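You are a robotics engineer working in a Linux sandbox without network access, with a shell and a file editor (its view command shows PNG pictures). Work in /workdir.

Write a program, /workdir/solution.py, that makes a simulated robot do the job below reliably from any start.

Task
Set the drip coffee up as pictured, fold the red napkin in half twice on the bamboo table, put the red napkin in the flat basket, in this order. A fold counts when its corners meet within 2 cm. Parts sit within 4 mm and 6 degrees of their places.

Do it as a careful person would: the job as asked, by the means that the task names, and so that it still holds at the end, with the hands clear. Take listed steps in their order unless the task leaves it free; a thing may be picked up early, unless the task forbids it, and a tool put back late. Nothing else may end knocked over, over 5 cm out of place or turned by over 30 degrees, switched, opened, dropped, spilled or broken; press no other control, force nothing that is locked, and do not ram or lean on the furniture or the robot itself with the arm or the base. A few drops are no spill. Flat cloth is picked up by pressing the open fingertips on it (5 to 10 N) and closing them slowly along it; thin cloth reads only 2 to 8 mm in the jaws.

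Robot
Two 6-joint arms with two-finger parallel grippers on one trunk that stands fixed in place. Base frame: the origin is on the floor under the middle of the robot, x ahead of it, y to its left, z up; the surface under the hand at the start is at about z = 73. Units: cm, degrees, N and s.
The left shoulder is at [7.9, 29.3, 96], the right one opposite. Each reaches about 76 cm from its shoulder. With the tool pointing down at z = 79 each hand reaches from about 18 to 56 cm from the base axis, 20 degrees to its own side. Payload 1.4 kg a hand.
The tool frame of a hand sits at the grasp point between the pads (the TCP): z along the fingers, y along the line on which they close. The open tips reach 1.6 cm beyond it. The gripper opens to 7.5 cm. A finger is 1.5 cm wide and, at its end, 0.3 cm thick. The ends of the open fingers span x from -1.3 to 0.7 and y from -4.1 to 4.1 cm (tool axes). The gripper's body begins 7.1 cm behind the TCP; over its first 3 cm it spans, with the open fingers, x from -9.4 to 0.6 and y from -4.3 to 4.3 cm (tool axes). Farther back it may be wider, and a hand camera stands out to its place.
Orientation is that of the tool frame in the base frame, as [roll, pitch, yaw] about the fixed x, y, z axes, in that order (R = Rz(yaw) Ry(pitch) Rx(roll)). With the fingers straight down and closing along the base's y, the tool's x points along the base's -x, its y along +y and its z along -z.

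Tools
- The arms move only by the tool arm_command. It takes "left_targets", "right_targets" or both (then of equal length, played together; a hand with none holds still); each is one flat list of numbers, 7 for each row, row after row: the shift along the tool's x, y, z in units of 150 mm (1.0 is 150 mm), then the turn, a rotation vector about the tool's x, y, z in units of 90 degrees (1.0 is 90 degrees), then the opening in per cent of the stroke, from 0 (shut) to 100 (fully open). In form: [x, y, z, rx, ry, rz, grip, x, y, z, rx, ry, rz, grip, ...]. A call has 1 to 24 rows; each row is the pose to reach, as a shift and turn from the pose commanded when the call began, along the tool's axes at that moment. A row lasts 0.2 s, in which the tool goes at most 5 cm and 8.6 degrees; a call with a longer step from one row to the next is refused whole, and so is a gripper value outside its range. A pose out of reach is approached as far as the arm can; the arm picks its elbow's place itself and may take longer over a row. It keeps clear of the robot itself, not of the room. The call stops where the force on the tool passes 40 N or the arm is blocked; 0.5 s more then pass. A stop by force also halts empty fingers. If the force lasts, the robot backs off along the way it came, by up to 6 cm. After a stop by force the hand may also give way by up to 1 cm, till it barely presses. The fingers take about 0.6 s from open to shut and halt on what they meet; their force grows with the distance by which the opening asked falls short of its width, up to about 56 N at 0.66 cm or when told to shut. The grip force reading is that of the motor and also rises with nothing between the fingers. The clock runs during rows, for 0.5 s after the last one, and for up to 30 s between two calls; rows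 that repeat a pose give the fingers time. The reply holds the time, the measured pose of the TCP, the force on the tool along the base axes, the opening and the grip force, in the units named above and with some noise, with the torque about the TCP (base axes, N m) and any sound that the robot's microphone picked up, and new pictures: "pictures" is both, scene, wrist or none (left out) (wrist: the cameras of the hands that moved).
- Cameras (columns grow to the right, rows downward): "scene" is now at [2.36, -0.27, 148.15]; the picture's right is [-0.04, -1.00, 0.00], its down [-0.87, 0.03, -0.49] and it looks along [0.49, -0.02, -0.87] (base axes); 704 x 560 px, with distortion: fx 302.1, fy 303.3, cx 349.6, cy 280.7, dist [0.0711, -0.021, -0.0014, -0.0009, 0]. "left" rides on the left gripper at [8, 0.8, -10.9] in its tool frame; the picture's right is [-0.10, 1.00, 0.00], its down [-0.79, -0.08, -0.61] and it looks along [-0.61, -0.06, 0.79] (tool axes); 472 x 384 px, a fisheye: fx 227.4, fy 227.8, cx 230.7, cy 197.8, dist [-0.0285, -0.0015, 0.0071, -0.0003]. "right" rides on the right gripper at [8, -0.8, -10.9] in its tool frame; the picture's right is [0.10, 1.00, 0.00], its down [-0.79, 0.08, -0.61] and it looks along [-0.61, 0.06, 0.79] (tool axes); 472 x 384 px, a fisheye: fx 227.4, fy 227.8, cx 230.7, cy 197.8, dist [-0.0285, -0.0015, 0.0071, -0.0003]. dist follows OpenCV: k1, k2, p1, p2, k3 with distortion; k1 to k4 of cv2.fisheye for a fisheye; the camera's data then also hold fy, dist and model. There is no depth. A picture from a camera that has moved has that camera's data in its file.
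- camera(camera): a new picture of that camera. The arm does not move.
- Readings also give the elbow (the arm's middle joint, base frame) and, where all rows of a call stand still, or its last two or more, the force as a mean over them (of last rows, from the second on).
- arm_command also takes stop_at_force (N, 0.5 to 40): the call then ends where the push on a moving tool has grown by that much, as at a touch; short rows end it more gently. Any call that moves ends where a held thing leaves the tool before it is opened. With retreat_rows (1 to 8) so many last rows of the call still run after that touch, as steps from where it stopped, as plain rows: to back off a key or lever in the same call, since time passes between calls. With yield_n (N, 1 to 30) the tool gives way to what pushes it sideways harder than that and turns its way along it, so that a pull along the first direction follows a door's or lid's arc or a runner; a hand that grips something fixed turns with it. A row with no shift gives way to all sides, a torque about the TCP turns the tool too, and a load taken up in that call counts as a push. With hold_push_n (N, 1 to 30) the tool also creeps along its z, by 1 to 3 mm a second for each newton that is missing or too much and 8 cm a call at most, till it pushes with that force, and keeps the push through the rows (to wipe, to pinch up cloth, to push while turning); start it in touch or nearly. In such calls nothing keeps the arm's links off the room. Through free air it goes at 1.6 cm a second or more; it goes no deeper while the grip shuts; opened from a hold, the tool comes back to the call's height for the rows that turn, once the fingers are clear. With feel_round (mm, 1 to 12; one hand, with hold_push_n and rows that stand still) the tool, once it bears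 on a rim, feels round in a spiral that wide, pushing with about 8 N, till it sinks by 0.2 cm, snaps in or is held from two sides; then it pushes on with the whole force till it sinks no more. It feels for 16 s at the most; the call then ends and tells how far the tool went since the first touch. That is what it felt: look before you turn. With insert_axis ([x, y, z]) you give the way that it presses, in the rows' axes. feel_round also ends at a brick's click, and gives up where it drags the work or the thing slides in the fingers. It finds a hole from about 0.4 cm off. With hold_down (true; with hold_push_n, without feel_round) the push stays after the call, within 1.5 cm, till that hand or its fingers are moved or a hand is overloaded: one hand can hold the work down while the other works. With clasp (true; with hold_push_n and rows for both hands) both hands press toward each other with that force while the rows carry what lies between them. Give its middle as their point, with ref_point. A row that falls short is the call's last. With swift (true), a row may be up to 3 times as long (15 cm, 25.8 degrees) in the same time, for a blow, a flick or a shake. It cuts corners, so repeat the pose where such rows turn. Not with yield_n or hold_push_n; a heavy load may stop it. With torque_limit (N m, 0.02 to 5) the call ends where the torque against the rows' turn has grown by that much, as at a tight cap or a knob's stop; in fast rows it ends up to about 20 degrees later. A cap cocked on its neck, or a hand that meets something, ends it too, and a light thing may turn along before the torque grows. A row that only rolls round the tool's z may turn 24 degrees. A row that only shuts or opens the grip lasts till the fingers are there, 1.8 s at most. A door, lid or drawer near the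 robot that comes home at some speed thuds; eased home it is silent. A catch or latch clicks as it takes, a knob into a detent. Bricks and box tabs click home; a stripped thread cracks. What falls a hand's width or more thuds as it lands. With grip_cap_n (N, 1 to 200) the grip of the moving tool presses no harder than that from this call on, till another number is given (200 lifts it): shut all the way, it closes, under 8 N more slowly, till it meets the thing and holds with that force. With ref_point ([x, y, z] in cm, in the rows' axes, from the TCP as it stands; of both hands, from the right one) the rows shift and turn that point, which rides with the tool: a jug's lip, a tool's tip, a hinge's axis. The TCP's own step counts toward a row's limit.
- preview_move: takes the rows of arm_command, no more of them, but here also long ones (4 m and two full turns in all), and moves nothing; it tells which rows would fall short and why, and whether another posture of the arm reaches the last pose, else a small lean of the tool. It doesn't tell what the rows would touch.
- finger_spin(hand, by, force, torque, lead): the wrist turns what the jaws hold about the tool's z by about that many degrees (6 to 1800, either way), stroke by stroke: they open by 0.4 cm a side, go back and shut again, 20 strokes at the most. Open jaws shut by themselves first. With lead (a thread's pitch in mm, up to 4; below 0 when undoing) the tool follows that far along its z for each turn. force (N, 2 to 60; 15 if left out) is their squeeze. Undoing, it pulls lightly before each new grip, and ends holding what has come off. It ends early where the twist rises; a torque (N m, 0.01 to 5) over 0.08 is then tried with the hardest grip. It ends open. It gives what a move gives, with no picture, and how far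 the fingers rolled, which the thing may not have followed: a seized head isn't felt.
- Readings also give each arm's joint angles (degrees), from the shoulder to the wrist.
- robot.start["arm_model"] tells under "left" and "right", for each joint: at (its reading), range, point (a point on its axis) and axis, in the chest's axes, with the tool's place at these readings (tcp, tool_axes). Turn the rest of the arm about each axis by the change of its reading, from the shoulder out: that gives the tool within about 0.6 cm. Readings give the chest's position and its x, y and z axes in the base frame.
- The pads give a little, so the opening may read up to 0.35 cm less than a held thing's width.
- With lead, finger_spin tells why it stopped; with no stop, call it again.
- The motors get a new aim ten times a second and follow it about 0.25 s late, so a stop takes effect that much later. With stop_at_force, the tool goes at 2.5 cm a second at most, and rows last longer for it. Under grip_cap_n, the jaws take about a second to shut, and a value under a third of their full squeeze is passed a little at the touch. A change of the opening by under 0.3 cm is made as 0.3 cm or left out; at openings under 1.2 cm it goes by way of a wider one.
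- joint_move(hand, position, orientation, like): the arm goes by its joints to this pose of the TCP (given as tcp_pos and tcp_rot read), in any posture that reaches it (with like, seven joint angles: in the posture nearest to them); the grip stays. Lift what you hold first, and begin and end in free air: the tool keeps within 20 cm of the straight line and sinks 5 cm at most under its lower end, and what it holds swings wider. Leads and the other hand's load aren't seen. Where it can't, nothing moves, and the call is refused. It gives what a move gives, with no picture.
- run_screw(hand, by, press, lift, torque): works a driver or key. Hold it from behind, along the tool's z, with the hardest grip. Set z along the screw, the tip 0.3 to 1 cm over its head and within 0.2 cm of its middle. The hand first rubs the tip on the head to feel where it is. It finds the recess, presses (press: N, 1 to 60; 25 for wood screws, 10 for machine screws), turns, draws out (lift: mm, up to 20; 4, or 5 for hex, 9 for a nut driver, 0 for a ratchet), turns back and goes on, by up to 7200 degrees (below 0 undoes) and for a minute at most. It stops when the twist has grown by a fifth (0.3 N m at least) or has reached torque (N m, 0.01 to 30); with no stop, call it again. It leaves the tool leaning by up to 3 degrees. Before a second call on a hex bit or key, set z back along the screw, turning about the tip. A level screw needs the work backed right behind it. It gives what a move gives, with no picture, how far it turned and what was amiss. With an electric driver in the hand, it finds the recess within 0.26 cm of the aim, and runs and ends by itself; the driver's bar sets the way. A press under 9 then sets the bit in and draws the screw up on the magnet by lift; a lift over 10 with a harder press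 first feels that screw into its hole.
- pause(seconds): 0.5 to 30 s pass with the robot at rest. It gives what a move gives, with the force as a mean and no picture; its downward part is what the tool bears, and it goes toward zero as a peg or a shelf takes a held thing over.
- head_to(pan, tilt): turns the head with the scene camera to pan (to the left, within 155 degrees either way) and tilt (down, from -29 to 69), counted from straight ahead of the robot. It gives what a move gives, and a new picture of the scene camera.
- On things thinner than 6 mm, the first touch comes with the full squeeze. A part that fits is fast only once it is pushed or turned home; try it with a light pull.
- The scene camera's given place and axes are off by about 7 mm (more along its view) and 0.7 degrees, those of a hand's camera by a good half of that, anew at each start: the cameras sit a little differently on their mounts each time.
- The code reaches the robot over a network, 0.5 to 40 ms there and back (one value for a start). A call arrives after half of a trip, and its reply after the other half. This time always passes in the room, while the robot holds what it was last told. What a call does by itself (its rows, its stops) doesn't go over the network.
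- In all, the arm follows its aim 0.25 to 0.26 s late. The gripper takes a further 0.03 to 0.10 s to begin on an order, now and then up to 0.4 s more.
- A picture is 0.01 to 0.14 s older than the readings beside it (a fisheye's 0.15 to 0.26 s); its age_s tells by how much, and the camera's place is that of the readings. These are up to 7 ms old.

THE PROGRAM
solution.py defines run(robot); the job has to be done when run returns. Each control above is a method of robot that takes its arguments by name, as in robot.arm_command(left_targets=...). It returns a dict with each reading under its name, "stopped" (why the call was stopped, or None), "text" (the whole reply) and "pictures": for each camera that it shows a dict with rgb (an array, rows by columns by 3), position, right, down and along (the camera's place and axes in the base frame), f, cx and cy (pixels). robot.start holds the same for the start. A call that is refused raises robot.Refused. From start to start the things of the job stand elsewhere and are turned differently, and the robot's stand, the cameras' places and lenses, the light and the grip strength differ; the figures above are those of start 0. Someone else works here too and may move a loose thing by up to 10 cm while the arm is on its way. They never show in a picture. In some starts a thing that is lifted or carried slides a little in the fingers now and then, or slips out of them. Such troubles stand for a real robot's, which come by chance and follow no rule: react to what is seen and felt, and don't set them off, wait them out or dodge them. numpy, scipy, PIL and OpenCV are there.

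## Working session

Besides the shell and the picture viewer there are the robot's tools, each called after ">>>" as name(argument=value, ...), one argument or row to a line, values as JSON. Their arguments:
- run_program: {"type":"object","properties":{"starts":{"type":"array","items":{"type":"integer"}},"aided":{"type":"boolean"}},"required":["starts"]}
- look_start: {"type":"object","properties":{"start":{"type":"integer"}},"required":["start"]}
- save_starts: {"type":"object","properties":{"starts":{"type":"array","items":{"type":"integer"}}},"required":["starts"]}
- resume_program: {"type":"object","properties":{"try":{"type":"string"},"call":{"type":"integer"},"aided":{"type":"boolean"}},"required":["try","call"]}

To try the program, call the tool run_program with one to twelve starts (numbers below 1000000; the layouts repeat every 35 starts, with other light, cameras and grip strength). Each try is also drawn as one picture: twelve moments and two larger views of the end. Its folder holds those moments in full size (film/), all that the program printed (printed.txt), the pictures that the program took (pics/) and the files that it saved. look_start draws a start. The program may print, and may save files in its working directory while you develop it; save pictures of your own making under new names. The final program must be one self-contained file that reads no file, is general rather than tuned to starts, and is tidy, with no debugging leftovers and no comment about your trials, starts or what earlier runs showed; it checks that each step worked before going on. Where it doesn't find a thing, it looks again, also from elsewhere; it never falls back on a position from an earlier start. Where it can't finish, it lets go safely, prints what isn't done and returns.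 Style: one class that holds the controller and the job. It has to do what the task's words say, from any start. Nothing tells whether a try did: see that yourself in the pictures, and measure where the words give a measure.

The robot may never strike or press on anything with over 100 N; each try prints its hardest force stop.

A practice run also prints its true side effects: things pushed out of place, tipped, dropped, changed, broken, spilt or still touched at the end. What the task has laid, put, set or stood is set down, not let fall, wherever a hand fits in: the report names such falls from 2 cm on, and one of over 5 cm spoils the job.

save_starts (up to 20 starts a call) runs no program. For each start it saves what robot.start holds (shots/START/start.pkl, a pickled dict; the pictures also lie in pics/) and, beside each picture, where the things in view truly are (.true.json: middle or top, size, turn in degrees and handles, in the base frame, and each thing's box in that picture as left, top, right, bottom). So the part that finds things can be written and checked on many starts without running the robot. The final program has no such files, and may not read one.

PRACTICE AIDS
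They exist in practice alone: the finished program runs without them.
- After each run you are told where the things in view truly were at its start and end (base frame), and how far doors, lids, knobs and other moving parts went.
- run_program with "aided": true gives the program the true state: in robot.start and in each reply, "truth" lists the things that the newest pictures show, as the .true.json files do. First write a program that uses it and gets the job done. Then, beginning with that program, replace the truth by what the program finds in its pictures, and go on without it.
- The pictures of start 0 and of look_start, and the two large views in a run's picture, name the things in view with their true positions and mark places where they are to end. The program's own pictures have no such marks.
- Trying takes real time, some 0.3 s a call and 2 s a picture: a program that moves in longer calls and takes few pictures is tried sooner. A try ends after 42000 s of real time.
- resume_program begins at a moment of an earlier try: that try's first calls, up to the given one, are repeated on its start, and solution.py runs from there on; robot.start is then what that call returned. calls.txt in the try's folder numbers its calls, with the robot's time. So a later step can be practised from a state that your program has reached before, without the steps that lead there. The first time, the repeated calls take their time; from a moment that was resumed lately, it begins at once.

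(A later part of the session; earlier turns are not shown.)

>>> run_program(
  starts=[1260,1261,1263,1264,1266,1268,1270,1273,1274,1276,1279,1293],
  aided=true,
)

```text
start 1260: the program ran to its end; ended at 662 s after 271 calls; force stops 0; side effects: none; picture: runs/056_start1260/film.png
truly, at the start (base frame, cm): coffee server middle [54.8, -5.6, 73.9], turned -92.0 degrees; small tumbler middle [38.6, 1.0, 76.9], turned -78.0 degrees; phin cup middle [31.9, -9.8, 76.0], turned -90.0 degrees; phin press middle [29.8, 2.6, 75.0], turned -76.0 degrees; phin lid middle [42.6, -7.6, 74.5], turned -97.0 degrees; milk pot middle [32.0, -17.5, 75.3], turned -90.0 degrees; small tea cup middle [42.6, -16.1, 75.1], turned -94.0 degrees; red napkin middle [46.7, 19.9, 73.0], its own corners [[30.3, 34.8, 73.1], [31.8, 4.6, 73.1], [62.1, 5.6, 73.1], [60.6, 35.8, 73.1]], 100% lying open; bamboo table top [60.0, 36.5, 73.0], turned -90.0 degrees; guest basket top [43.6, -31.4, 73.4], turned -91.0 degrees; flat basket middle [43.6, -31.4, 74.2], turned -91.0 degrees; coffee leaflet middle [77.1, -5.3, 86.3], turned -90.0 degrees
truly, at the end (base frame, cm): coffee server middle [54.9, -5.6, 73.9], turned -91.0 degrees; small tumbler middle [55.1, -1.9, 78.1], turned -92.0 degrees; phin cup middle [55.1, -1.9, 84.5], turned -58.0 degrees; phin lid middle [55.0, -1.9, 88.4], turned -100.0 degrees; milk pot middle [58.5, -10.4, 76.5], turned -99.0 degrees; small tea cup middle [51.3, -10.3, 76.3], turned -83.0 degrees; red napkin middle [44.0, -32.7, 74.0], its own corners [[34.7, -29.3, 73.5], [34.0, -30.1, 74.2], [34.0, -30.9, 74.1], [34.8, -30.8, 73.5]], 26% lying open; bamboo table top [60.0, 36.5, 73.0], turned -90.0 degrees; guest basket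 top [43.6, -31.4, 73.4], turned -91.0 degrees; flat basket middle [43.6, -31.4, 74.2], turned -91.0 degrees

start 1261: the program ran to its end; ended at 604 s after 262 calls; force stops 0; side effects: none; picture: runs/056_start1261/film.png
truly, at the start (base frame, cm): coffee server middle [61.7, -20.1, 73.9], turned -80.0 degrees; small tumbler middle [44.4, -10.0, 76.9], turned -99.0 degrees; phin cup middle [39.4, -19.6, 76.0], turned -87.0 degrees; phin press middle [34.0, -7.3, 75.0], turned -93.0 degrees; phin lid middle [48.2, -19.2, 74.5], turned -87.0 degrees; milk pot middle [39.4, -28.5, 75.3], turned -84.0 degrees; small tea cup middle [48.8, -27.9, 75.1], turned -84.0 degrees; red napkin middle [52.0, 11.3, 73.0], its own corners [[34.8, 25.3, 73.1], [38.0, -4.8, 73.1], [68.2, -2.1, 73.1], [65.0, 27.9, 73.1]], 100% lying open; bamboo table top [65.0, 26.5, 73.0], turned -90.0 degrees; guest basket top [48.1, -43.2, 73.4], turned -91.0 degrees; flat basket middle [48.1, -43.2, 74.2], turned -91.0 degrees
truly, at the end (base frame, cm): coffee server middle [61.7, -20.1, 73.9], turned -80.0 degrees; small tumbler middle [61.2, -16.5, 78.1], turned -112.0 degrees; phin cup middle [61.2, -16.5, 84.5], turned -119.0 degrees; phin lid middle [61.1, -16.6, 88.4], turned -88.0 degrees; milk pot middle [66.1, -24.3, 76.5], turned 9.0 degrees; small tea cup middle [59.0, -25.6, 76.3], turned -50.0 degrees; red napkin middle [48.6, -44.7, 74.0], its own corners [[39.5, -40.5, 73.5], [38.8, -41.9, 74.0], [39.6, -41.6, 74.1], [39.4, -41.0, 73.5]], 26% lying open; bamboo table top [65.0, 26.5, 73.0], turned -90.0 degrees; guest basket top [48.1, -43.2, 73.4], turned -91.0 degrees; flat basket middle [48.1, -43.2, 74.2], turned -91.0 degrees

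start 1263: the program ran to its end; ended at 666 s after 294 calls; force stops 0; side effects: none; picture: runs/056_start1263/film.png
truly, at the start (base frame, cm): coffee server middle [61.6, -13.7, 73.9], turned -80.0 degrees; small tumbler middle [47.4, -5.9, 76.9], turned -63.0 degrees; phin cup middle [37.1, -13.2, 76.0], turned -85.0 degrees; phin press middle [37.7, -2.9, 75.0], turned -145.0 degrees; phin lid middle [47.8, -14.0, 74.5], turned -90.0 degrees; milk pot middle [37.3, -22.0, 75.3], turned -95.0 degrees; small tea cup middle [46.6, -21.5, 75.1], turned -89.0 degrees; red napkin middle [50.1, 17.5, 73.0], its own corners [[33.8, 32.6, 73.1], [35.1, 2.3, 73.1], [65.4, 3.0, 73.1], [64.1, 33.3, 73.1]], 100% lying open; bamboo table top [65.0, 31.5, 73.0], turned -90.0 degrees; guest basket top [53.9, -37.5, 73.4], turned -92.0 degrees; flat basket middle [53.9, -37.5, 74.2], turned -92.0 degrees
truly, at the end (base frame, cm): coffee server middle [61.6, -13.7, 73.9], turned -80.0 degrees; small tumbler middle [61.1, -10.0, 78.1], turned -73.0 degrees; phin cup middle [61.2, -10.0, 84.5], turned -114.0 degrees; phin lid middle [61.2, -10.1, 88.4], turned -91.0 degrees; milk pot middle [66.0, -17.9, 76.5], turned -68.0 degrees; small tea cup middle [58.9, -19.1, 76.3], turned -58.0 degrees; red napkin middle [53.2, -39.1, 73.8], its own corners [[46.5, -30.5, 73.5], [47.2, -31.3, 75.1], [47.5, -32.1, 74.2], [47.3, -31.1, 73.5]], 27% lying open; bamboo table top [65.0, 31.5, 73.0], turned -90.0 degrees; guest basket top [53.9, -37.5, 73.4], turned -92.0 degrees; flat basket middle [53.9, -37.5, 74.2], turned -92.0 degrees

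start 1264: the program ran to its end; ended at 638 s after 259 calls; force stops 0; side effects: none; picture: runs/056_start1264/film.png
truly, at the start (base frame, cm): coffee server middle [67.0, -5.0, 73.9], turned -83.0 degrees; small tumbler middle [49.6, 0.9, 76.9], turned -119.0 degrees; phin cup middle [35.8, -8.9, 76.0], turned -84.0 degrees; phin press middle [35.9, 2.1, 75.0], turned 147.0 degrees; phin lid middle [45.2, -8.7, 74.5], turned -99.0 degrees; milk pot middle [37.9, -18.1, 75.3], turned -101.0 degrees; small tea cup middle [51.5, -17.3, 75.1], turned -69.0 degrees; red napkin middle [51.0, 21.7, 73.0], its own corners [[36.0, 38.0, 73.1], [34.8, 7.8, 73.1], [65.1, 6.0, 73.1], [66.3, 36.2, 73.1]], 100% lying open; bamboo table top [65.0, 36.5, 73.0], turned -90.0 degrees; guest basket top [45.9, -33.4, 73.4], turned -85.0 degrees; flat basket middle [45.9, -33.4, 74.2], turned -85.0 degrees
truly, at the end (base frame, cm): coffee server middle [67.0, -5.0, 73.9], turned -83.0 degrees; small tumbler middle [66.7, -1.4, 78.1], turned -113.0 degrees; phin cup middle [66.7, -1.3, 84.5], turned -54.0 degrees; phin lid middle [66.5, -1.4, 88.4], turned -103.0 degrees; milk pot middle [71.1, -9.4, 76.5], turned -105.0 degrees; small tea cup middle [64.1, -10.2, 76.3], turned -46.0 degrees; red napkin middle [47.2, -34.0, 74.0], its own corners [[38.7, -29.1, 73.6], [37.8, -31.7, 73.6], [36.9, -33.1, 73.6], [38.0, -29.2, 73.5]], 28% lying open; bamboo table top [65.0, 36.5, 73.0], turned -90.0 degrees; guest basket top [45.9, -33.4, 73.4], turned -85.0 degrees; flat basket middle [45.9, -33.4, 74.2], turned -85.0 degrees

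start 1266: the program ran to its end; ended at 639 s after 269 calls; force stops 0; side effects: none; picture: runs/056_start1266/film.png
truly, at the start (base frame, cm): coffee server middle [56.1, -22.8, 73.9], turned -94.0 degrees; small tumbler middle [38.5, -13.8, 76.9], turned -152.0 degrees; phin cup middle [31.0, -23.6, 76.0], turned -172.0 degrees; phin press middle [29.7, -13.2, 75.0], turned -174.0 degrees; phin lid middle [42.5, -23.5, 74.5], turned -86.0 degrees; milk pot middle [33.9, -31.6, 75.3], turned -95.0 degrees; small tea cup middle [42.5, -32.3, 75.1], turned -91.0 degrees; red napkin middle [45.2, 7.6, 73.0], its own corners [[29.3, 23.1, 73.1], [29.8, -7.2, 73.1], [60.2, -7.3, 73.1], [59.6, 23.0, 73.1]], 100% lying open; bamboo table top [60.0, 21.5, 73.0], turned -90.0 degrees; guest basket top [42.6, -47.4, 73.4], turned -85.0 degrees; flat basket middle [42.6, -47.4, 74.2], turned -85.0 degrees
truly, at the end (base frame, cm): coffee server middle [56.1, -22.8, 73.9], turned -94.0 degrees; small tumbler middle [56.4, -19.2, 78.1], turned -166.0 degrees; phin cup middle [56.4, -19.1, 84.5], turned 136.0 degrees; phin lid middle [56.4, -19.1, 88.4], turned -85.0 degrees; milk pot middle [59.3, -27.9, 76.5], turned 20.0 degrees; small tea cup middle [52.1, -27.4, 76.3], turned -55.0 degrees; red napkin middle [42.3, -47.1, 74.0], its own corners [[33.0, -43.8, 73.6], [32.6, -41.9, 74.2], [33.1, -47.5, 73.5], [33.4, -44.2, 73.5]], 29% lying open; bamboo table top [60.0, 21.5, 73.0], turned -90.0 degrees; guest basket top [42.6, -47.4, 73.4], turned -85.0 degrees; flat basket middle [42.6, -47.4, 74.2], turned -85.0 degrees; teal t-shirt middle [51.6, 50.5, 73.2], its own corners (two of the hem, then the upper outer ends) [[29.7, 32.3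, 73.2], [27.3, 65.5, 73.2], [61.3, 76.5, 73.3], [64.8, 26.2, 73.3]], the middle of its top edge [71.8, 52.0, 73.2], 100% lying open

start 1268: the program ran to its end; ended at 720 s after 302 calls; force stops 0; side effects: none; picture: runs/056_start1268/film.png
truly, at the start (base frame, cm): coffee server middle [50.9, -15.8, 73.9], turned -81.0 degrees; small tumbler middle [37.6, -4.3, 76.9], turned -104.0 degrees; phin cup middle [27.2, -17.8, 76.0], turned -86.0 degrees; phin press middle [29.3, -6.8, 75.0], turned 15.0 degrees; phin lid middle [38.2, -12.6, 74.5], turned -86.0 degrees; milk pot middle [21.5, -28.7, 75.3], turned -62.0 degrees; small tea cup middle [36.0, -21.8, 75.1], turned -105.0 degrees; red napkin middle [42.7, 15.6, 73.0], its own corners [[26.1, 30.3, 73.1], [28.0, 0.1, 73.1], [58.4, 1.5, 73.1], [56.4, 31.7, 73.1]], 100% lying open; bamboo table top [55.0, 31.5, 73.0], turned -90.0 degrees; guest basket top [37.7, -37.7, 73.4], turned -93.0 degrees; flat basket middle [37.7, -37.7, 74.2], turned -93.0 degrees; coffee leaflet middle [71.4, -6.0, 86.3], turned -90.0 degrees
truly, at the end (base frame, cm): coffee server middle [51.0, -15.8, 73.9], turned -80.0 degrees; small tumbler middle [50.5, -12.1, 78.1], turned -121.0 degrees; phin cup middle [50.6, -12.1, 84.5], turned -161.0 degrees; phin lid middle [50.5, -12.0, 88.4], turned -125.0 degrees; milk pot middle [55.3, -19.9, 76.5], turned -119.0 degrees; small tea cup middle [48.4, -21.2, 76.3], turned -98.0 degrees; red napkin middle [36.1, -39.0, 73.9], its own corners [[29.4, -31.2, 73.6], [30.5, -30.4, 73.7], [30.2, -31.5, 73.9], [29.9, -31.3, 73.5]], 27% lying open; bamboo table top [55.0, 31.5, 73.0], turned -90.0 degrees; guest basket top [37.7, -37.7, 73.4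], turned -93.0 degrees; flat basket middle [37.7, -37.7, 74.2], turned -93.0 degrees; teal t-shirt middle [46.6, 60.5, 73.2], its own corners (two of the hem, then the upper outer ends) [[24.7, 42.3, 73.2], [22.3, 75.5, 73.2], [56.3, 86.5, 73.3], [59.8, 36.2, 73.3]], the middle of its top edge [66.8, 62.0, 73.2], 100% lying open

start 1270: the program ran to its end; ended at 482 s after 180 calls; force stops 0; side effects: none; picture: runs/056_start1270/film.png
truly, at the start (base frame, cm): coffee server middle [65.5, -5.9, 73.9], turned -104.0 degrees; small tumbler middle [48.7, 1.6, 76.9], turned -78.0 degrees; phin cup middle [37.9, -9.3, 76.0], turned -79.0 degrees; phin press middle [35.5, 0.6, 75.0], turned -106.0 degrees; phin lid middle [47.7, -9.4, 74.5], turned -79.0 degrees; milk pot middle [38.7, -17.6, 75.3], turned -77.0 degrees; small tea cup middle [47.5, -17.5, 75.1], turned -91.0 degrees; red napkin middle [48.2, 22.8, 73.0], its own corners [[32.7, 38.7, 73.1], [32.4, 8.4, 73.1], [62.8, 7.6, 73.1], [63.0, 37.8, 73.1]], 100% lying open; bamboo table top [65.0, 36.5, 73.0], turned -90.0 degrees; guest basket top [45.8, -32.6, 73.4], turned -92.0 degrees; flat basket middle [45.8, -32.6, 74.2], turned -92.0 degrees
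truly, at the end (base frame, cm): coffee server middle [65.5, -5.9, 73.9], turned -104.0 degrees; small tumbler middle [60.7, -1.8, 78.1], turned -80.0 degrees; phin cup middle [37.5, -10.2, 76.1], turned -97.0 degrees; phin press middle [35.2, 0.3, 75.0], turned -112.0 degrees; phin lid middle [48.6, -12.3, 74.5], turned -71.0 degrees; milk pot middle [38.7, -17.6, 75.3], turned -77.0 degrees; small tea cup middle [47.6, -17.6, 75.1], turned -90.0 degrees; red napkin middle [45.8, -33.9, 74.1], its own corners [[38.6, -30.4, 73.5], [36.2, -32.6, 73.5], [36.2, -33.1, 73.5], [40.5, -30.1, 73.5]], 26% lying open; bamboo table top [65.0, 36.5, 73.0], turned -90.0 degrees; guest basket top [45.8, -32.6, 73.4], turned -92.0 degrees; flat basket middle [45.8, -32.6, 74.2], turned -92.0 degrees

start 1273: the program ran to its end; ended at 626 s after 268 calls; force stops 0; side effects: none; picture: runs/056_start1273/film.png
truly, at the start (base frame, cm): coffee server middle [58.0, -4.6, 73.9], turned -87.0 degrees; small tumbler middle [45.4, 7.3, 76.9], turned -88.0 degrees; phin cup middle [35.3, -3.7, 76.0], turned -54.0 degrees; phin press middle [37.1, 6.1, 75.0], turned -14.0 degrees; phin lid middle [45.4, -2.5, 74.5], turned -7.0 degrees; milk pot middle [35.6, -14.9, 75.3], turned -109.0 degrees; small tea cup middle [45.6, -11.2, 75.1], turned -87.0 degrees; red napkin middle [50.1, 25.9, 73.0], its own corners [[34.5, 41.8, 73.1], [34.3, 11.5, 73.1], [64.7, 10.7, 73.1], [64.9, 41.0, 73.1]], 100% lying open; bamboo table top [65.0, 41.5, 73.0], turned -90.0 degrees; guest basket top [50.0, -29.1, 73.4], turned -90.0 degrees; flat basket middle [50.0, -29.1, 74.2], turned -90.0 degrees
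truly, at the end (base frame, cm): coffee server middle [58.0, -4.6, 73.9], turned -87.0 degrees; small tumbler middle [58.0, -0.9, 78.1], turned -102.0 degrees; phin cup middle [58.0, -1.0, 84.5], turned -65.0 degrees; phin lid middle [58.1, -1.0, 88.4], turned 2.0 degrees; milk pot middle [61.8, -9.3, 76.5], turned -87.0 degrees; small tea cup middle [54.7, -9.5, 76.3], turned -80.0 degrees; red napkin middle [50.0, -29.9, 73.9], its own corners [[40.7, -26.3, 73.5], [40.4, -27.0, 74.7], [40.4, -29.0, 75.6], [40.7, -28.0, 73.5]], 27% lying open; bamboo table top [65.0, 41.5, 73.0], turned -90.0 degrees; guest basket top [50.0, -29.1, 73.4], turned -90.0 degrees; flat basket middle [50.0, -29.1, 74.2], turned -90.0 degrees

start 1274: the program ran to its end; ended at 801 s after 348 calls; force stops 0; side effects: guest napkin is still touched; picture: runs/056_start1274/film.png
truly, at the start (base frame, cm): coffee server middle [59.5, -14.0, 73.9], turned -90.0 degrees; small tumbler middle [47.9, -6.4, 76.9], turned 82.0 degrees; phin cup middle [37.0, -13.8, 76.0], turned -106.0 degrees; phin press middle [39.7, -3.8, 75.0], turned -106.0 degrees; phin lid middle [47.8, -14.0, 74.5], turned -90.0 degrees; milk pot middle [32.9, -24.3, 75.3], turned 123.0 degrees; small tea cup middle [48.2, -22.9, 75.1], turned -89.0 degrees; red napkin middle [51.4, 17.6, 73.0], its own corners [[36.3, 33.9, 73.1], [35.2, 3.6, 73.1], [65.6, 2.0, 73.1], [66.6, 32.2, 73.1]], 100% lying open; bamboo table top [65.0, 31.5, 73.0], turned -90.0 degrees; guest basket top [51.1, -37.7, 73.4], turned -93.0 degrees; flat basket middle [51.1, -37.7, 74.2], turned -93.0 degrees; coffee leaflet middle [78.0, -21.7, 86.3], turned -88.0 degrees
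truly, at the end (base frame, cm): coffee server middle [59.6, -14.0, 73.9], turned -90.0 degrees; small tumbler middle [59.6, -10.2, 78.1], turned 73.0 degrees; phin cup middle [59.6, -10.2, 84.5], turned -113.0 degrees; phin lid middle [59.5, -10.2, 88.4], turned -91.0 degrees; milk pot middle [63.3, -18.8, 76.5], turned 122.0 degrees; small tea cup middle [56.1, -18.8, 76.3], turned -106.0 degrees; red napkin middle [43.4, -2.4, 73.6], its own corners [[36.0, 4.2, 73.1], [35.1, 3.5, 73.7], [36.1, 4.7, 73.3], [35.4, 2.9, 73.1]], 27% lying open; bamboo table top [65.0, 31.5, 73.0], turned -90.0 degrees; guest basket top [51.1, -37.7, 73.4], turned -93.0 degrees; flat basket middle [51.1, -37.7, 74.2], turned -93.0 degrees; coffee leaflet middle [78.0, -21.7, 86.3], turned -88.0 degrees

start 1276: the program ran to its end; ended at 623 s after 265 calls; force stops 0; side effects: none; picture: runs/056_start1276/film.png
truly, at the start (base frame, cm): coffee server middle [65.5, -25.1, 73.9], turned -95.0 degrees; small tumbler middle [51.8, -15.2, 76.9], turned -100.0 degrees; phin cup middle [40.6, -23.3, 76.0], turned -71.0 degrees; phin press middle [42.4, -13.0, 75.0], turned -108.0 degrees; phin lid middle [52.6, -23.5, 74.5], turned -93.0 degrees; milk pot middle [42.4, -32.9, 75.3], turned -93.0 degrees; small tea cup middle [50.4, -31.3, 75.1], turned -96.0 degrees; red napkin middle [55.5, 7.2, 73.0], its own corners [[40.9, 23.9, 73.1], [38.9, -6.2, 73.1], [69.1, -8.9, 73.1], [71.2, 21.3, 73.1]], 100% lying open; bamboo table top [70.0, 21.5, 73.0], turned -90.0 degrees; guest basket top [54.5, -48.0, 73.4], turned -83.0 degrees; flat basket middle [54.5, -48.0, 74.2], turned -83.0 degrees
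truly, at the end (base frame, cm): coffee server middle [65.5, -25.1, 73.9], turned -95.0 degrees; small tumbler middle [65.8, -21.4, 78.1], turned -111.0 degrees; phin cup middle [65.8, -21.4, 84.5], turned -75.0 degrees; phin lid middle [65.7, -21.3, 88.4], turned -93.0 degrees; milk pot middle [68.6, -30.2, 76.5], turned -58.0 degrees; small tea cup middle [61.5, -29.6, 76.3], turned -64.0 degrees; red napkin middle [57.1, -49.0, 74.1], its own corners [[48.2, -47.7, 73.5], [46.9, -49.5, 73.5], [46.0, -50.1, 73.6], [48.3, -48.7, 73.5]], 28% lying open; bamboo table top [70.0, 21.5, 73.0], turned -90.0 degrees; guest basket top [54.5, -48.1, 73.4], turned -83.0 degrees; flat basket middle [54.5, -48.1, 74.2], turned -83.0 degrees

start 1279: the program ran to its end; ended at 601 s after 256 calls; force stops 0; side effects: none; picture: runs/056_start1279/film.png
truly, at the start (base frame, cm): coffee server middle [62.2, -14.0, 73.9], turned -91.0 degrees; small tumbler middle [39.5, -4.5, 76.9], turned -81.0 degrees; phin cup middle [32.7, -13.3, 76.0], turned -90.0 degrees; phin press middle [32.1, -2.3, 75.0], turned -88.0 degrees; phin lid middle [41.9, -13.2, 74.5], turned -58.0 degrees; milk pot middle [31.1, -21.8, 75.3], turned 26.0 degrees; small tea cup middle [41.9, -22.9, 75.1], turned -97.0 degrees; red napkin middle [46.3, 16.5, 73.0], its own corners [[29.4, 30.9, 73.1], [31.9, 0.7, 73.1], [62.2, 2.7, 73.1], [59.7, 32.8, 73.1]], 100% lying open; bamboo table top [60.0, 31.5, 73.0], turned -90.0 degrees; guest basket top [41.0, -37.3, 73.4], turned -90.0 degrees; flat basket middle [41.0, -37.3, 74.2], turned -90.0 degrees
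truly, at the end (base frame, cm): coffee server middle [62.2, -14.0, 73.9], turned -91.0 degrees; small tumbler middle [62.2, -10.3, 78.1], turned -100.0 degrees; phin cup middle [62.3, -10.2, 84.5], turned -138.0 degrees; phin lid middle [62.4, -10.3, 88.4], turned -64.0 degrees; milk pot middle [65.8, -18.8, 76.5], turned -2.0 degrees; small tea cup middle [58.5, -18.8, 76.3], turned -125.0 degrees; red napkin middle [41.3, -37.6, 73.9], its own corners [[32.4, -32.0, 73.5], [33.0, -31.7, 73.7], [32.6, -33.8, 73.9], [33.7, -32.0, 73.5]], 27% lying open; bamboo table top [60.0, 31.5, 73.0], turned -90.0 degrees; guest basket top [41.0, -37.3, 73.4], turned -90.0 degrees; flat basket middle [41.0, -37.3, 74.2], turned -90.0 degrees; teal t-shirt middle [51.6, 60.5, 73.2], its own corners (two of the hem, then the upper outer ends) [[29.7, 42.3, 73.2], [27.3, 75.5, 73.2], [61.3, 86.5, 73.3], [64.8, 36.2, 73.3]], the middle of its top edge [71.8, 62.0, 73.2], 100% lying open

start 1293: the program ran to its end; ended at 617 s after 261 calls; force stops 0; side effects: none; picture: runs/056_start1293/film.png
truly, at the start (base frame, cm): coffee server middle [60.7, -21.8, 73.9], turned -89.0 degrees; small tumbler middle [39.8, -8.9, 76.9], turned -177.0 degrees; phin cup middle [33.0, -22.6, 76.0], turned -89.0 degrees; phin press middle [30.8, -9.4, 75.0], turned -63.0 degrees; phin lid middle [47.6, -17.5, 74.5], turned -94.0 degrees; milk pot middle [26.6, -32.8, 75.3], turned 9.0 degrees; small tea cup middle [42.1, -28.4, 75.1], turned -89.0 degrees; red napkin middle [48.6, 12.1, 73.0], its own corners [[33.4, 28.2, 73.1], [32.6, -2.0, 73.1], [62.9, -3.4, 73.1], [63.7, 26.8, 73.1]], 100% lying open; bamboo table top [60.0, 26.5, 73.0], turned -90.0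 degrees; guest basket top [41.3, -43.1, 73.4], turned -85.0 degrees; flat basket middle [41.3, -43.1, 74.2], turned -85.0 degrees
truly, at the end (base frame, cm): coffee server middle [60.7, -21.8, 73.9], turned -89.0 degrees; small tumbler middle [60.8, -18.1, 78.1], turned 165.0 degrees; phin cup middle [60.8, -18.1, 84.5], turned -121.0 degrees; phin lid middle [60.9, -18.0, 88.4], turned -99.0 degrees; milk pot middle [64.3, -26.5, 76.5], turned 130.0 degrees; small tea cup middle [57.2, -26.6, 76.3], turned 22.0 degrees; red napkin middle [39.4, -43.9, 74.0], its own corners [[35.5, -34.5, 73.5], [35.8, -34.3, 73.5], [35.3, -34.7, 73.5], [34.9, -35.5, 73.5]], 26% lying open; bamboo table top [60.0, 26.5, 73.0], turned -90.0 degrees; guest basket top [41.3, -43.1, 73.4], turned -85.0 degrees; flat basket middle [41.3, -43.1, 74.2], turned -85.0 degrees; teal t-shirt middle [51.6, 55.5, 73.2], its own corners (two of the hem, then the upper outer ends) [[29.7, 37.3, 73.2], [27.3, 70.5, 73.2], [61.3, 81.5, 73.3], [64.8, 31.2, 73.3]], the middle of its top edge [71.8, 57.0, 73.2], 100% lying open
```

```bash
cd /workdir && for d in runs/056_*; do echo "== $d"; grep -E '^>>|FAILED|COFFEE|Error|Trace|@ found|^\{' $d/out.txt | cut -c1-170; done
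```

```text
== runs/056_start1260
{'inset': 5.2, 'deep': 2.8, 'rs': 1.05}
@ found obs 0 yaw 2 edge 24.8 [31.2 30.7] mid [46.31 20.34] in basket [ 1.86 51.33] -1
COFFEE DONE at call 121
@ found obs 92 yaw 1 edge 24.6 [31.28 30.6 ] mid [46.08 20.31] in basket [ 1.85 51.43] -2
@ found obs 125 yaw 7 edge 24.4 [31.47 15.54] mid [46.42 18.18] in basket [ 2.33 49.35] -2
@ found obs 139 yaw 5 edge 24.4 [31.44 15.48] mid [46.29 18.68] in basket [ 2.2  49.84] -2
@ found obs 176 yaw 8 edge 24.4 [16.32 15.56] mid [42.37 19.21] in basket [-1.72 50.24] -2
@ found obs 177 yaw 8 edge 24.6 [16.38 15.52] mid [42.37 19.27] in basket [-1.72 50.3 ] -2
@ found obs 182 yaw 100 edge 24.4 [15.83 16.37] mid [37.33 -4.55] in basket [-5.96 26.33] -2
@ found obs 193 yaw 119 edge 24.0 [16.86 15.83] mid [ 43.3  -32.66] in basket [ 0.95 -1.54] -2
>> Done.
== runs/056_start1261
{'inset': 3.3, 'deep': 2.6, 'rs': 1.65}
@ found obs 0 yaw 4 edge 30.6 [31.18 30.53] mid [52.74 10.  ] in basket [ 2.62 54.66] -2
>> the tea has been moved
COFFEE DONE at call 108
@ found obs 82 yaw 4 edge 30.8 [31.11 30.57] mid [52.76 10.29] in basket [ 2.71 54.56] -2
@ found obs 115 yaw 7 edge 30.8 [30.99 15.33] mid [52.97  8.57] in basket [ 3.03 52.83] -2
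@ found obs 129 yaw 5 edge 30.8 [30.89 15.31] mid [52.85  8.89] in basket [ 2.91 53.14] -2
@ found obs 168 yaw 9 edge 30.8 [15.33 15.51] mid [42.91  8.37] in basket [-6.99 52.29] -2
@ found obs 169 yaw 9 edge 30.8 [15.32 15.55] mid [42.92  8.36] in basket [-6.97 52.28] -2
@ found obs 174 yaw 90 edge 30.8 [15.  16.2] mid [45.15 -0.93] in basket [-4.42 43.06] -2
@ found obs 185 yaw 113 edge 30.2 [16.51 16.23] mid [ 49.3  -46.36] in basket [ 1.26 -2.21] -2
>> Done.
== runs/056_start1263
{'inset': -3.8, 'deep': 2.2, 'rs': 1.05}
@ found obs 0 yaw 2 edge 29.4 [31.27 30.53] mid [49.53 18.66] in basket [-5.73 54.89] -1
COFFEE DONE at call 102
@ found obs 78 yaw 2 edge 28.6 [31.12 30.45] mid [48.59 17.93] in basket [-5.81 54.69] -1
@ found obs 111 yaw 7 edge 28.8 [31.32 15.32] mid [50.8   8.63] in basket [-3.49 45.45] -1
@ found obs 125 yaw 5 edge 28.6 [31.23 15.17] mid [51.05  8.92] in basket [-3.25 45.74] -1
@ found obs 139 yaw 4 edge 28.6 [31.03 15.19] mid [51.14  8.95] in basket [-3.16 45.77] -1
@ found obs 176 yaw 10 edge 28.8 [15.56 15.24] mid [40.74  8.69] in basket [-13.55  45.31] -1
@ found obs 177 yaw 11 edge 28.8 [15.33 15.31] mid [40.78  8.57] in basket [-13.52  45.2 ] -1
@ found obs 182 yaw 92 edge 29.0 [15.41 15.43] mid [41.73 -1.97] in basket [-12.36  34.68] -1
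@ found obs 193 yaw 87 edge 29.4 [16.54 16.44] mid [ 53.08 -39.08] in basket [-0.27 -2.2 ] -1
>> Done.
== runs/056_start1264
{'inset': 5.2, 'deep': 2.8, 'rs': 1.65}
@ found obs 0 yaw -4 edge 30.2 [31.28 30.77] mid [51.32 22.73] in basket [ 9.87 54.56] 4
COFFEE DONE at call 109
@ found obs 80 yaw -4 edge 29.4 [31.35 30.84] mid [50.6  22.39] in basket [ 9.46 54.64] 4
@ found obs 113 yaw 8 edge 29.4 [30.63 15.66] mid [51.11 16.61] in basket [ 9.63 48.89] 4
@ found obs 127 yaw 7 edge 29.4 [30.66 15.73] mid [51.27 16.79] in basket [ 9.82 49.06] 4
@ found obs 160 yaw 16 edge 29.2 [14.62 16.84] mid [41.01 17.21] in basket [-0.37 50.25] 4
@ found obs 161 yaw 16 edge 29.4 [14.63 16.96] mid [41.   17.18] in basket [-0.36 50.23] 4
@ found obs 166 yaw 91 edge 29.4 [14.93 16.61] mid [45.33  0.79] in basket [ 2.7  33.55] 4
@ found obs 177 yaw 110 edge 29.4 [16.71 17.8 ] mid [ 47.03 -33.96] in basket [ 1.75 -1.2 ] 4
>> Done.
== runs/056_start1266
{'inset': 3.3, 'deep': 2.6, 'rs': 1.05}
@ found obs 0 yaw 0 edge 26.2 [31.2 30.4] mid [46.28  6.37] in basket [ 7.29 54.58] 5
COFFEE DONE at call 118
@ found obs 95 yaw 0 edge 26.8 [30.8 30.6] mid [46.84  6.89] in basket [ 7.2  54.53] 4
@ found obs 128 yaw 9 edge 27.0 [31.11 15.42] mid [48.15  9.26] in basket [ 8.68 56.81] 4
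@ found obs 142 yaw 7 edge 27.0 [31.08 15.18] mid [47.91  9.62] in basket [ 8.47 57.18] 4
@ found obs 175 yaw 4 edge 26.8 [15.94 15.29] mid [42.26  8.88] in basket [ 2.79 56.83] 4
@ found obs 176 yaw 5 edge 26.8 [15.92 15.32] mid [42.28  8.86] in basket [ 2.81 56.82] 4
@ found obs 181 yaw 95 edge 26.6 [16.32 15.87] mid [39.66 -4.53] in basket [-0.71 43.64] 4
@ found obs 192 yaw 114 edge 26.2 [19.22 16.82] mid [ 43.31 -48.38] in basket [-0.09 -0.37] 4
>> Done.
== runs/056_start1268
{'inset': -3.8, 'deep': 2.2, 'rs': 1.65}
@ found obs 0 yaw 2 edge 19.2 [31.23 30.8 ] mid [41.51 15.41] in basket [ 2.64 53.66] -3
>> the phin has been moved
COFFEE DONE at call 143
@ found obs 115 yaw 3 edge 20.4 [31.04 30.51] mid [42.77 15.64] in basket [ 2.38 53.37] -2
@ found obs 148 yaw 9 edge 20.6 [30.99 15.55] mid [43.85  7.22] in basket [ 3.77 44.98] -2
@ found obs 162 yaw 7 edge 20.6 [31.03 15.39] mid [43.89  7.62] in basket [ 3.8  45.38] -2
@ found obs 195 yaw 9 edge 20.6 [16.01 15.59] mid [40.92  5.83] in basket [ 0.91 43.48] -2
@ found obs 196 yaw 10 edge 20.6 [15.85 15.74] mid [40.92  5.85] in basket [ 0.92 43.5 ] -2
@ found obs 201 yaw 90 edge 20.8 [16.  15.8] mid [34.45 -4.89] in basket [-5.12 32.51] -2
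@ found obs 212 yaw 85 edge 20.8 [16.44 15.96] mid [ 36.98 -39.35] in basket [-1.22 -1.83] -2
>> Done.
== runs/056_start1270
{'inset': 5.2, 'deep': 2.8, 'rs': 1.05}
@ found obs 0 yaw -1 edge 29.4 [31.01 30.83] mid [47.68 23.17] in basket [ 0.11 55.53] -2
>> the tumbler slipped out of the fingers
>> there is no room to stand the tumbler up
>> the tumbler is not where it seemed to have fallen
>> the tumbler is not where it seemed to have fallen
FAILED place tumbler
@ found obs 14 yaw 0 edge 28.8 [31.  30.8] mid [47.08 23.48] in basket [ 0.16 55.44] -2
@ found obs 47 yaw 17 edge 29.0 [31.1  15.51] mid [51.68 14.75] in basket [ 4.9  46.92] -2
@ found obs 61 yaw 15 edge 29.0 [31.15 15.34] mid [51.82 15.19] in basket [ 5.02 47.37] -2
@ found obs 100 yaw 15 edge 29.0 [16.17 15.78] mid [42.39 10.04] in basket [-4.21 41.95] -2
@ found obs 101 yaw 11 edge 29.0 [16.06 15.9 ] mid [42.38 10.08] in basket [-4.22 42.  ] -2
@ found obs 106 yaw 102 edge 29.2 [16.68 17.59] mid [45.08  0.58] in basket [-1.22 32.55] -2
@ found obs 117 yaw 126 edge 29.6 [17.01 16.07] mid [ 46.14 -33.83] in basket [ 0.73 -1.77] -2
>> Done.
== runs/056_start1273
{'inset': 3.3, 'deep': 2.6, 'rs': 1.65}
@ found obs 0 yaw -2 edge 30.0 [31.2  30.55] mid [50.13 25.38] in basket [-0.06 54.77] 0
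COFFEE DONE at call 110
@ found obs 80 yaw -2 edge 30.2 [31.32 30.68] mid [50.46 25.65] in basket [ 0.01 54.95] -1
@ found obs 113 yaw 9 edge 30.2 [31.45 15.46] mid [52.05 18.6 ] in basket [ 1.7  47.95] -1
@ found obs 127 yaw 8 edge 30.2 [31.46 15.49] mid [52.   18.69] in basket [ 1.66 48.04] -1
@ found obs 164 yaw 11 edge 30.0 [16.45 15.44] mid [42.7 19. ] in basket [-7.64 48.23] -1
@ found obs 165 yaw 11 edge 30.0 [16.46 15.41] mid [42.7  18.98] in basket [-7.64 48.21] -1
@ found obs 170 yaw 97 edge 30.2 [15.7  16.57] mid [41.08 -4.27] in basket [-9.   24.95] -1
@ found obs 181 yaw 121 edge 30.0 [19.56 16.25] mid [ 50.36 -31.01] in basket [ 0.61 -1.67] -1
>> Done.
== runs/056_start1274
{'inset': -3.8, 'deep': 2.2, 'rs': 1.05}
@ found obs 0 yaw -2 edge 30.0 [31.42 30.57] mid [51.55 17.47] in basket [-2.9  55.24] -2
>> the fingers missed the press
>> the pot does not go into its place
COFFEE DONE at call 206
@ found obs 167 yaw -4 edge 29.8 [31.26 30.54] mid [51.17 17.48] in basket [-2.6  55.17] -4
@ found obs 200 yaw 8 edge 29.6 [31.4  15.56] mid [51.55  9.55] in basket [-1.71 47.29] -4
@ found obs 214 yaw 5 edge 29.6 [31.23 15.4 ] mid [51.6  10.15] in basket [-1.69 47.9 ] -4
@ found obs 253 yaw 4 edge 29.6 [15.55 15.24] mid [42.23  8.38] in basket [-10.94  45.56] -4
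@ found obs 254 yaw 4 edge 29.6 [15.56 15.24] mid [42.21  8.39] in basket [-10.97  45.56] -4
@ found obs 259 yaw 95 edge 29.6 [15.25 16.37] mid [43.11 -2.48] in basket [-9.39 34.76] -4
Traceback (most recent call last):
>>                                               ^^^^^^^^^^^^^^^^^^^^^^^^^^^^^^
== runs/056_start1276
{'inset': 5.2, 'deep': 2.8, 'rs': 1.65}
@ found obs 0 yaw -5 edge 35.4 [31.4  30.79] mid [56.08  7.25] in basket [ 7.52 54.63] 7
COFFEE DONE at call 98
@ found obs 74 yaw -5 edge 36.2 [31.46 30.66] mid [56.65  7.13] in basket [ 7.7  54.58] 7
@ found obs 107 yaw 11 edge 36.2 [31.66 15.78] mid [57.52  4.83] in basket [ 8.29 52.2 ] 7
@ found obs 121 yaw 9 edge 36.2 [31.66 15.59] mid [57.45  5.12] in basket [ 8.24 52.5 ] 7
@ found obs 158 yaw 8 edge 36.2 [16.09 16.11] mid [49.5  3.4] in basket [ 0.14 51.79] 7
@ found obs 159 yaw 8 edge 36.2 [16.11 16.09] mid [49.51  3.33] in basket [ 0.13 51.72] 7
@ found obs 164 yaw 67 edge 36.0 [15.55 17.07] mid [47.93 -1.21] in basket [-2.01 47.42] 7
@ found obs 169 yaw 88 edge 36.0 [15.38 17.07] mid [46.76  0.52] in basket [-2.97 49.28] 7
@ found obs 180 yaw 129 edge 36.4 [19.63 18.05] mid [ 59.27 -50.08] in basket [ 3.27 -2.3 ] 8
>> Done.
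== runs/056_start1279
{'inset': 3.3, 'deep': 2.6, 'rs': 1.05}
@ found obs 0 yaw 3 edge 25.8 [31.32 30.71] mid [46.97 17.05] in basket [ 5.25 53.87] -0
COFFEE DONE at call 107
@ found obs 81 yaw 3 edge 24.6 [31.28 30.51] mid [45.74 16.51] in basket [ 5.06 53.7 ] -1
@ found obs 114 yaw 8 edge 24.6 [31.14 15.57] mid [45.97  7.17] in basket [ 5.46 44.44] -1
@ found obs 128 yaw 6 edge 24.6 [31.03 15.41] mid [46.19  7.48] in basket [ 5.67 44.76] -1
@ found obs 161 yaw 12 edge 24.6 [15.91 15.21] mid [40.11  8.29] in basket [-0.42 45.47] -1
@ found obs 162 yaw 12 edge 24.6 [15.93 15.26] mid [40.1   8.28] in basket [-0.43 45.46] -1
@ found obs 167 yaw 94 edge 24.4 [15.64 15.78] mid [40.02 -4.22] in basket [-0.3  32.96] -1
@ found obs 178 yaw 104 edge 24.0 [16.49 16.01] mid [ 40.46 -38.06] in basket [ 0.76 -0.81] -1
>> Done.
== runs/056_start1293
{'inset': -3.8, 'deep': 2.2, 'rs': 1.65}
@ found obs 0 yaw -1 edge 26.4 [31.22 31.01] mid [49.81 12.59] in basket [11.12 54.75] 5
COFFEE DONE at call 112
@ found obs 86 yaw -1 edge 24.8 [31.13 31.1 ] mid [48.27 12.42] in basket [10.9  54.55] 4
@ found obs 119 yaw 9 edge 24.8 [31.32 15.47] mid [46.53  6.47] in basket [ 8.84 48.72] 4
@ found obs 133 yaw 7 edge 24.8 [31.47 15.44] mid [46.78  6.83] in basket [ 9.13 49.07] 4
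@ found obs 166 yaw 7 edge 24.8 [15.89 15.44] mid [41.82  8.44] in basket [ 4.31 51.03] 4
@ found obs 167 yaw 7 edge 24.8 [15.86 15.47] mid [41.81  8.39] in basket [ 4.33 50.97] 4
@ found obs 172 yaw 98 edge 24.8 [15.37 16.41] mid [42.54 -3.74] in basket [ 4.21 38.82] 4
@ found obs 183 yaw 72 edge 25.0 [16.63 16.06] mid [ 39.93 -44.15] in basket [-1.25 -1.27] 4
>> Done.
```

```bash
cd /workdir/tmp && cat o.py; echo -----; cat o6.py
```

```text
# o.py RUN: napkin offsets per phase, from out.txt alone
import re,glob,sys,numpy as np
from numpy.linalg import norm
np.set_printoptions(precision=1,suppress=True,linewidth=200)
def parse(d):
    R=[];pend=[];last=''
    for l in open(d+'/out.txt'):
        if l.startswith('    NAP'):
            v=[float(x) for x in re.findall(r'-?\d+\.?\d*(?:e-?\d+)?',l[7:])];cam=l.split()[2]
            e=dict(i=int(v[0]),cam=cam,C=np.reshape(v[1:13],(4,3)),open=v[13] if len(v)>13 else 1,where='survey',last=last);R.append(e)
            if cam!='s': pend.append(e)
        elif l[0]=='#':
            w=l.split()[3]
            for e in pend: e['where']=w;e['t']=l.split()[1]
            pend=[];last=next((n for n in('first_fold','second_fold','swivel','draw_into_basket') if n in w),last)
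    return R
def phases(R):
    S=[]
    for e in R:
        w=e['where'];tag=None
        if e['open']>.9: continue
        if e['cam']=='s': tag={'first_fold':'F1','second_fold':'F2','swivel':'SW','draw_into_basket':'END'}.get(e['last'])
        elif 'second_fold' in w: tag='opn'+e['cam'] if w.endswith('open_toward') else 'pre' if w.endswith('smooth>touch') else 'pin'+e['cam'] if w.endswith('pinch>rise') else None
        elif 'basket' in w: tag='cap' if w.endswith('pinch>rise') else 'cal' if w.endswith('basket>lead') else None
        if not tag: continue
        if S and S[-1][0]==tag: S.pop()
        S.append((tag,e))
    return S
def rot(a): c,s=np.cos(np.radians(a)),np.sin(np.radians(a));return np.array([[c,-s,0],[s,c,0],[0,0,1]])
def hd(v): return np.degrees(np.arctan2(v[1],v[0]))
def show(d,tags=()):
    o=open(d+'/out.txt').read();print(d.split('start')[-1],[l[3:40] for l in o.split('\n') if l[:2]=='>>'][:8]);a=0;out=[]
    for tag,e in phases(parse(d)):
        C=e['C'];one=norm(C[0]-C[1])>20
        if one: a=hd(C[3]-C[2])
        b=a if one or tag in('F2','pre','opnl','opnr') else a+85 if tag in('SW','cap') else 90
        if tag in('SW','cap'): b=90
        D=(C-C[3])@rot(b);f=lambda v:'%4.1f,%4.1f,%4.1f'%tuple(v);out.append((tag,one,D))
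        if tags and tag not in tags: continue
        if one: print('   %-4s#%d a%3.0f 0-3 %s | 1-2 %s'%(tag,e['i'],a,f(D[0]),f(D[1]-D[2])))
        else: print('   %-4s#%d c0 %s | c1 %s | c2 %s MAX %.1f xy %.1f mid %.1f'%(tag,e['i'],f(D[0]),f(D[1]),f(D[2]),norm(C[:,None]-C,axis=2).max(),norm(C[:,None,:2]-C[:,:2],axis=2).max(),norm(C-C.mean(0),axis=1).max()))
    return out
if __name__=='__main__':
    for d in sorted(glob.glob('/workdir/runs/'+sys.argv[1]+'*')): show(d,sys.argv[2:])
-----
from o import *
for run in sys.argv[1:]:
  for d in sorted(glob.glob('/workdir/runs/'+run+'*')):
    R=parse(d);T=open(d+'/out.txt').read();L=T.split('\n')
    K=[k for k,e in enumerate(R) if e['last'] in('second_fold','swivel','draw_into_basket') and e['cam']=='r' and ('basket' in e['where'] or 'stow' in e['where'] or 'carry' in e['where'])]
    K2=[k for k in K if R[k]['where'].endswith('pinch>rise')]
    if not K2 or norm(R[-1]['C'][0]-R[-1]['C'][1])>20: continue
    f=lambda e:((e['C']-e['C'][3])@rot(90))[:3,:2]
    a,b,c=f(R[K2[0]-2]),f(R[K2[-1]]),f(R[-1]);g=[l for l in L if l[:1]=='#' and 'pinch>rise r' in l][-1].split('gap')[1]
    print(d[-13:-10],d[-4:],([l for l in L if l[:1]=='{']+[''])[0][:14],'gap',g[:11],'n',len(K2),'pinch du',(b-a)[:,0],'dv',(b-a)[:,1],'| total du',(c-a)[:,0],'dv',(c-a)[:,1],'| end MAX %.1f from %.1f'%tuple(norm(e['C'][:,None]-e['C'],axis=2).max() for e in(R[-1],R[K2[0]-2])))
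```

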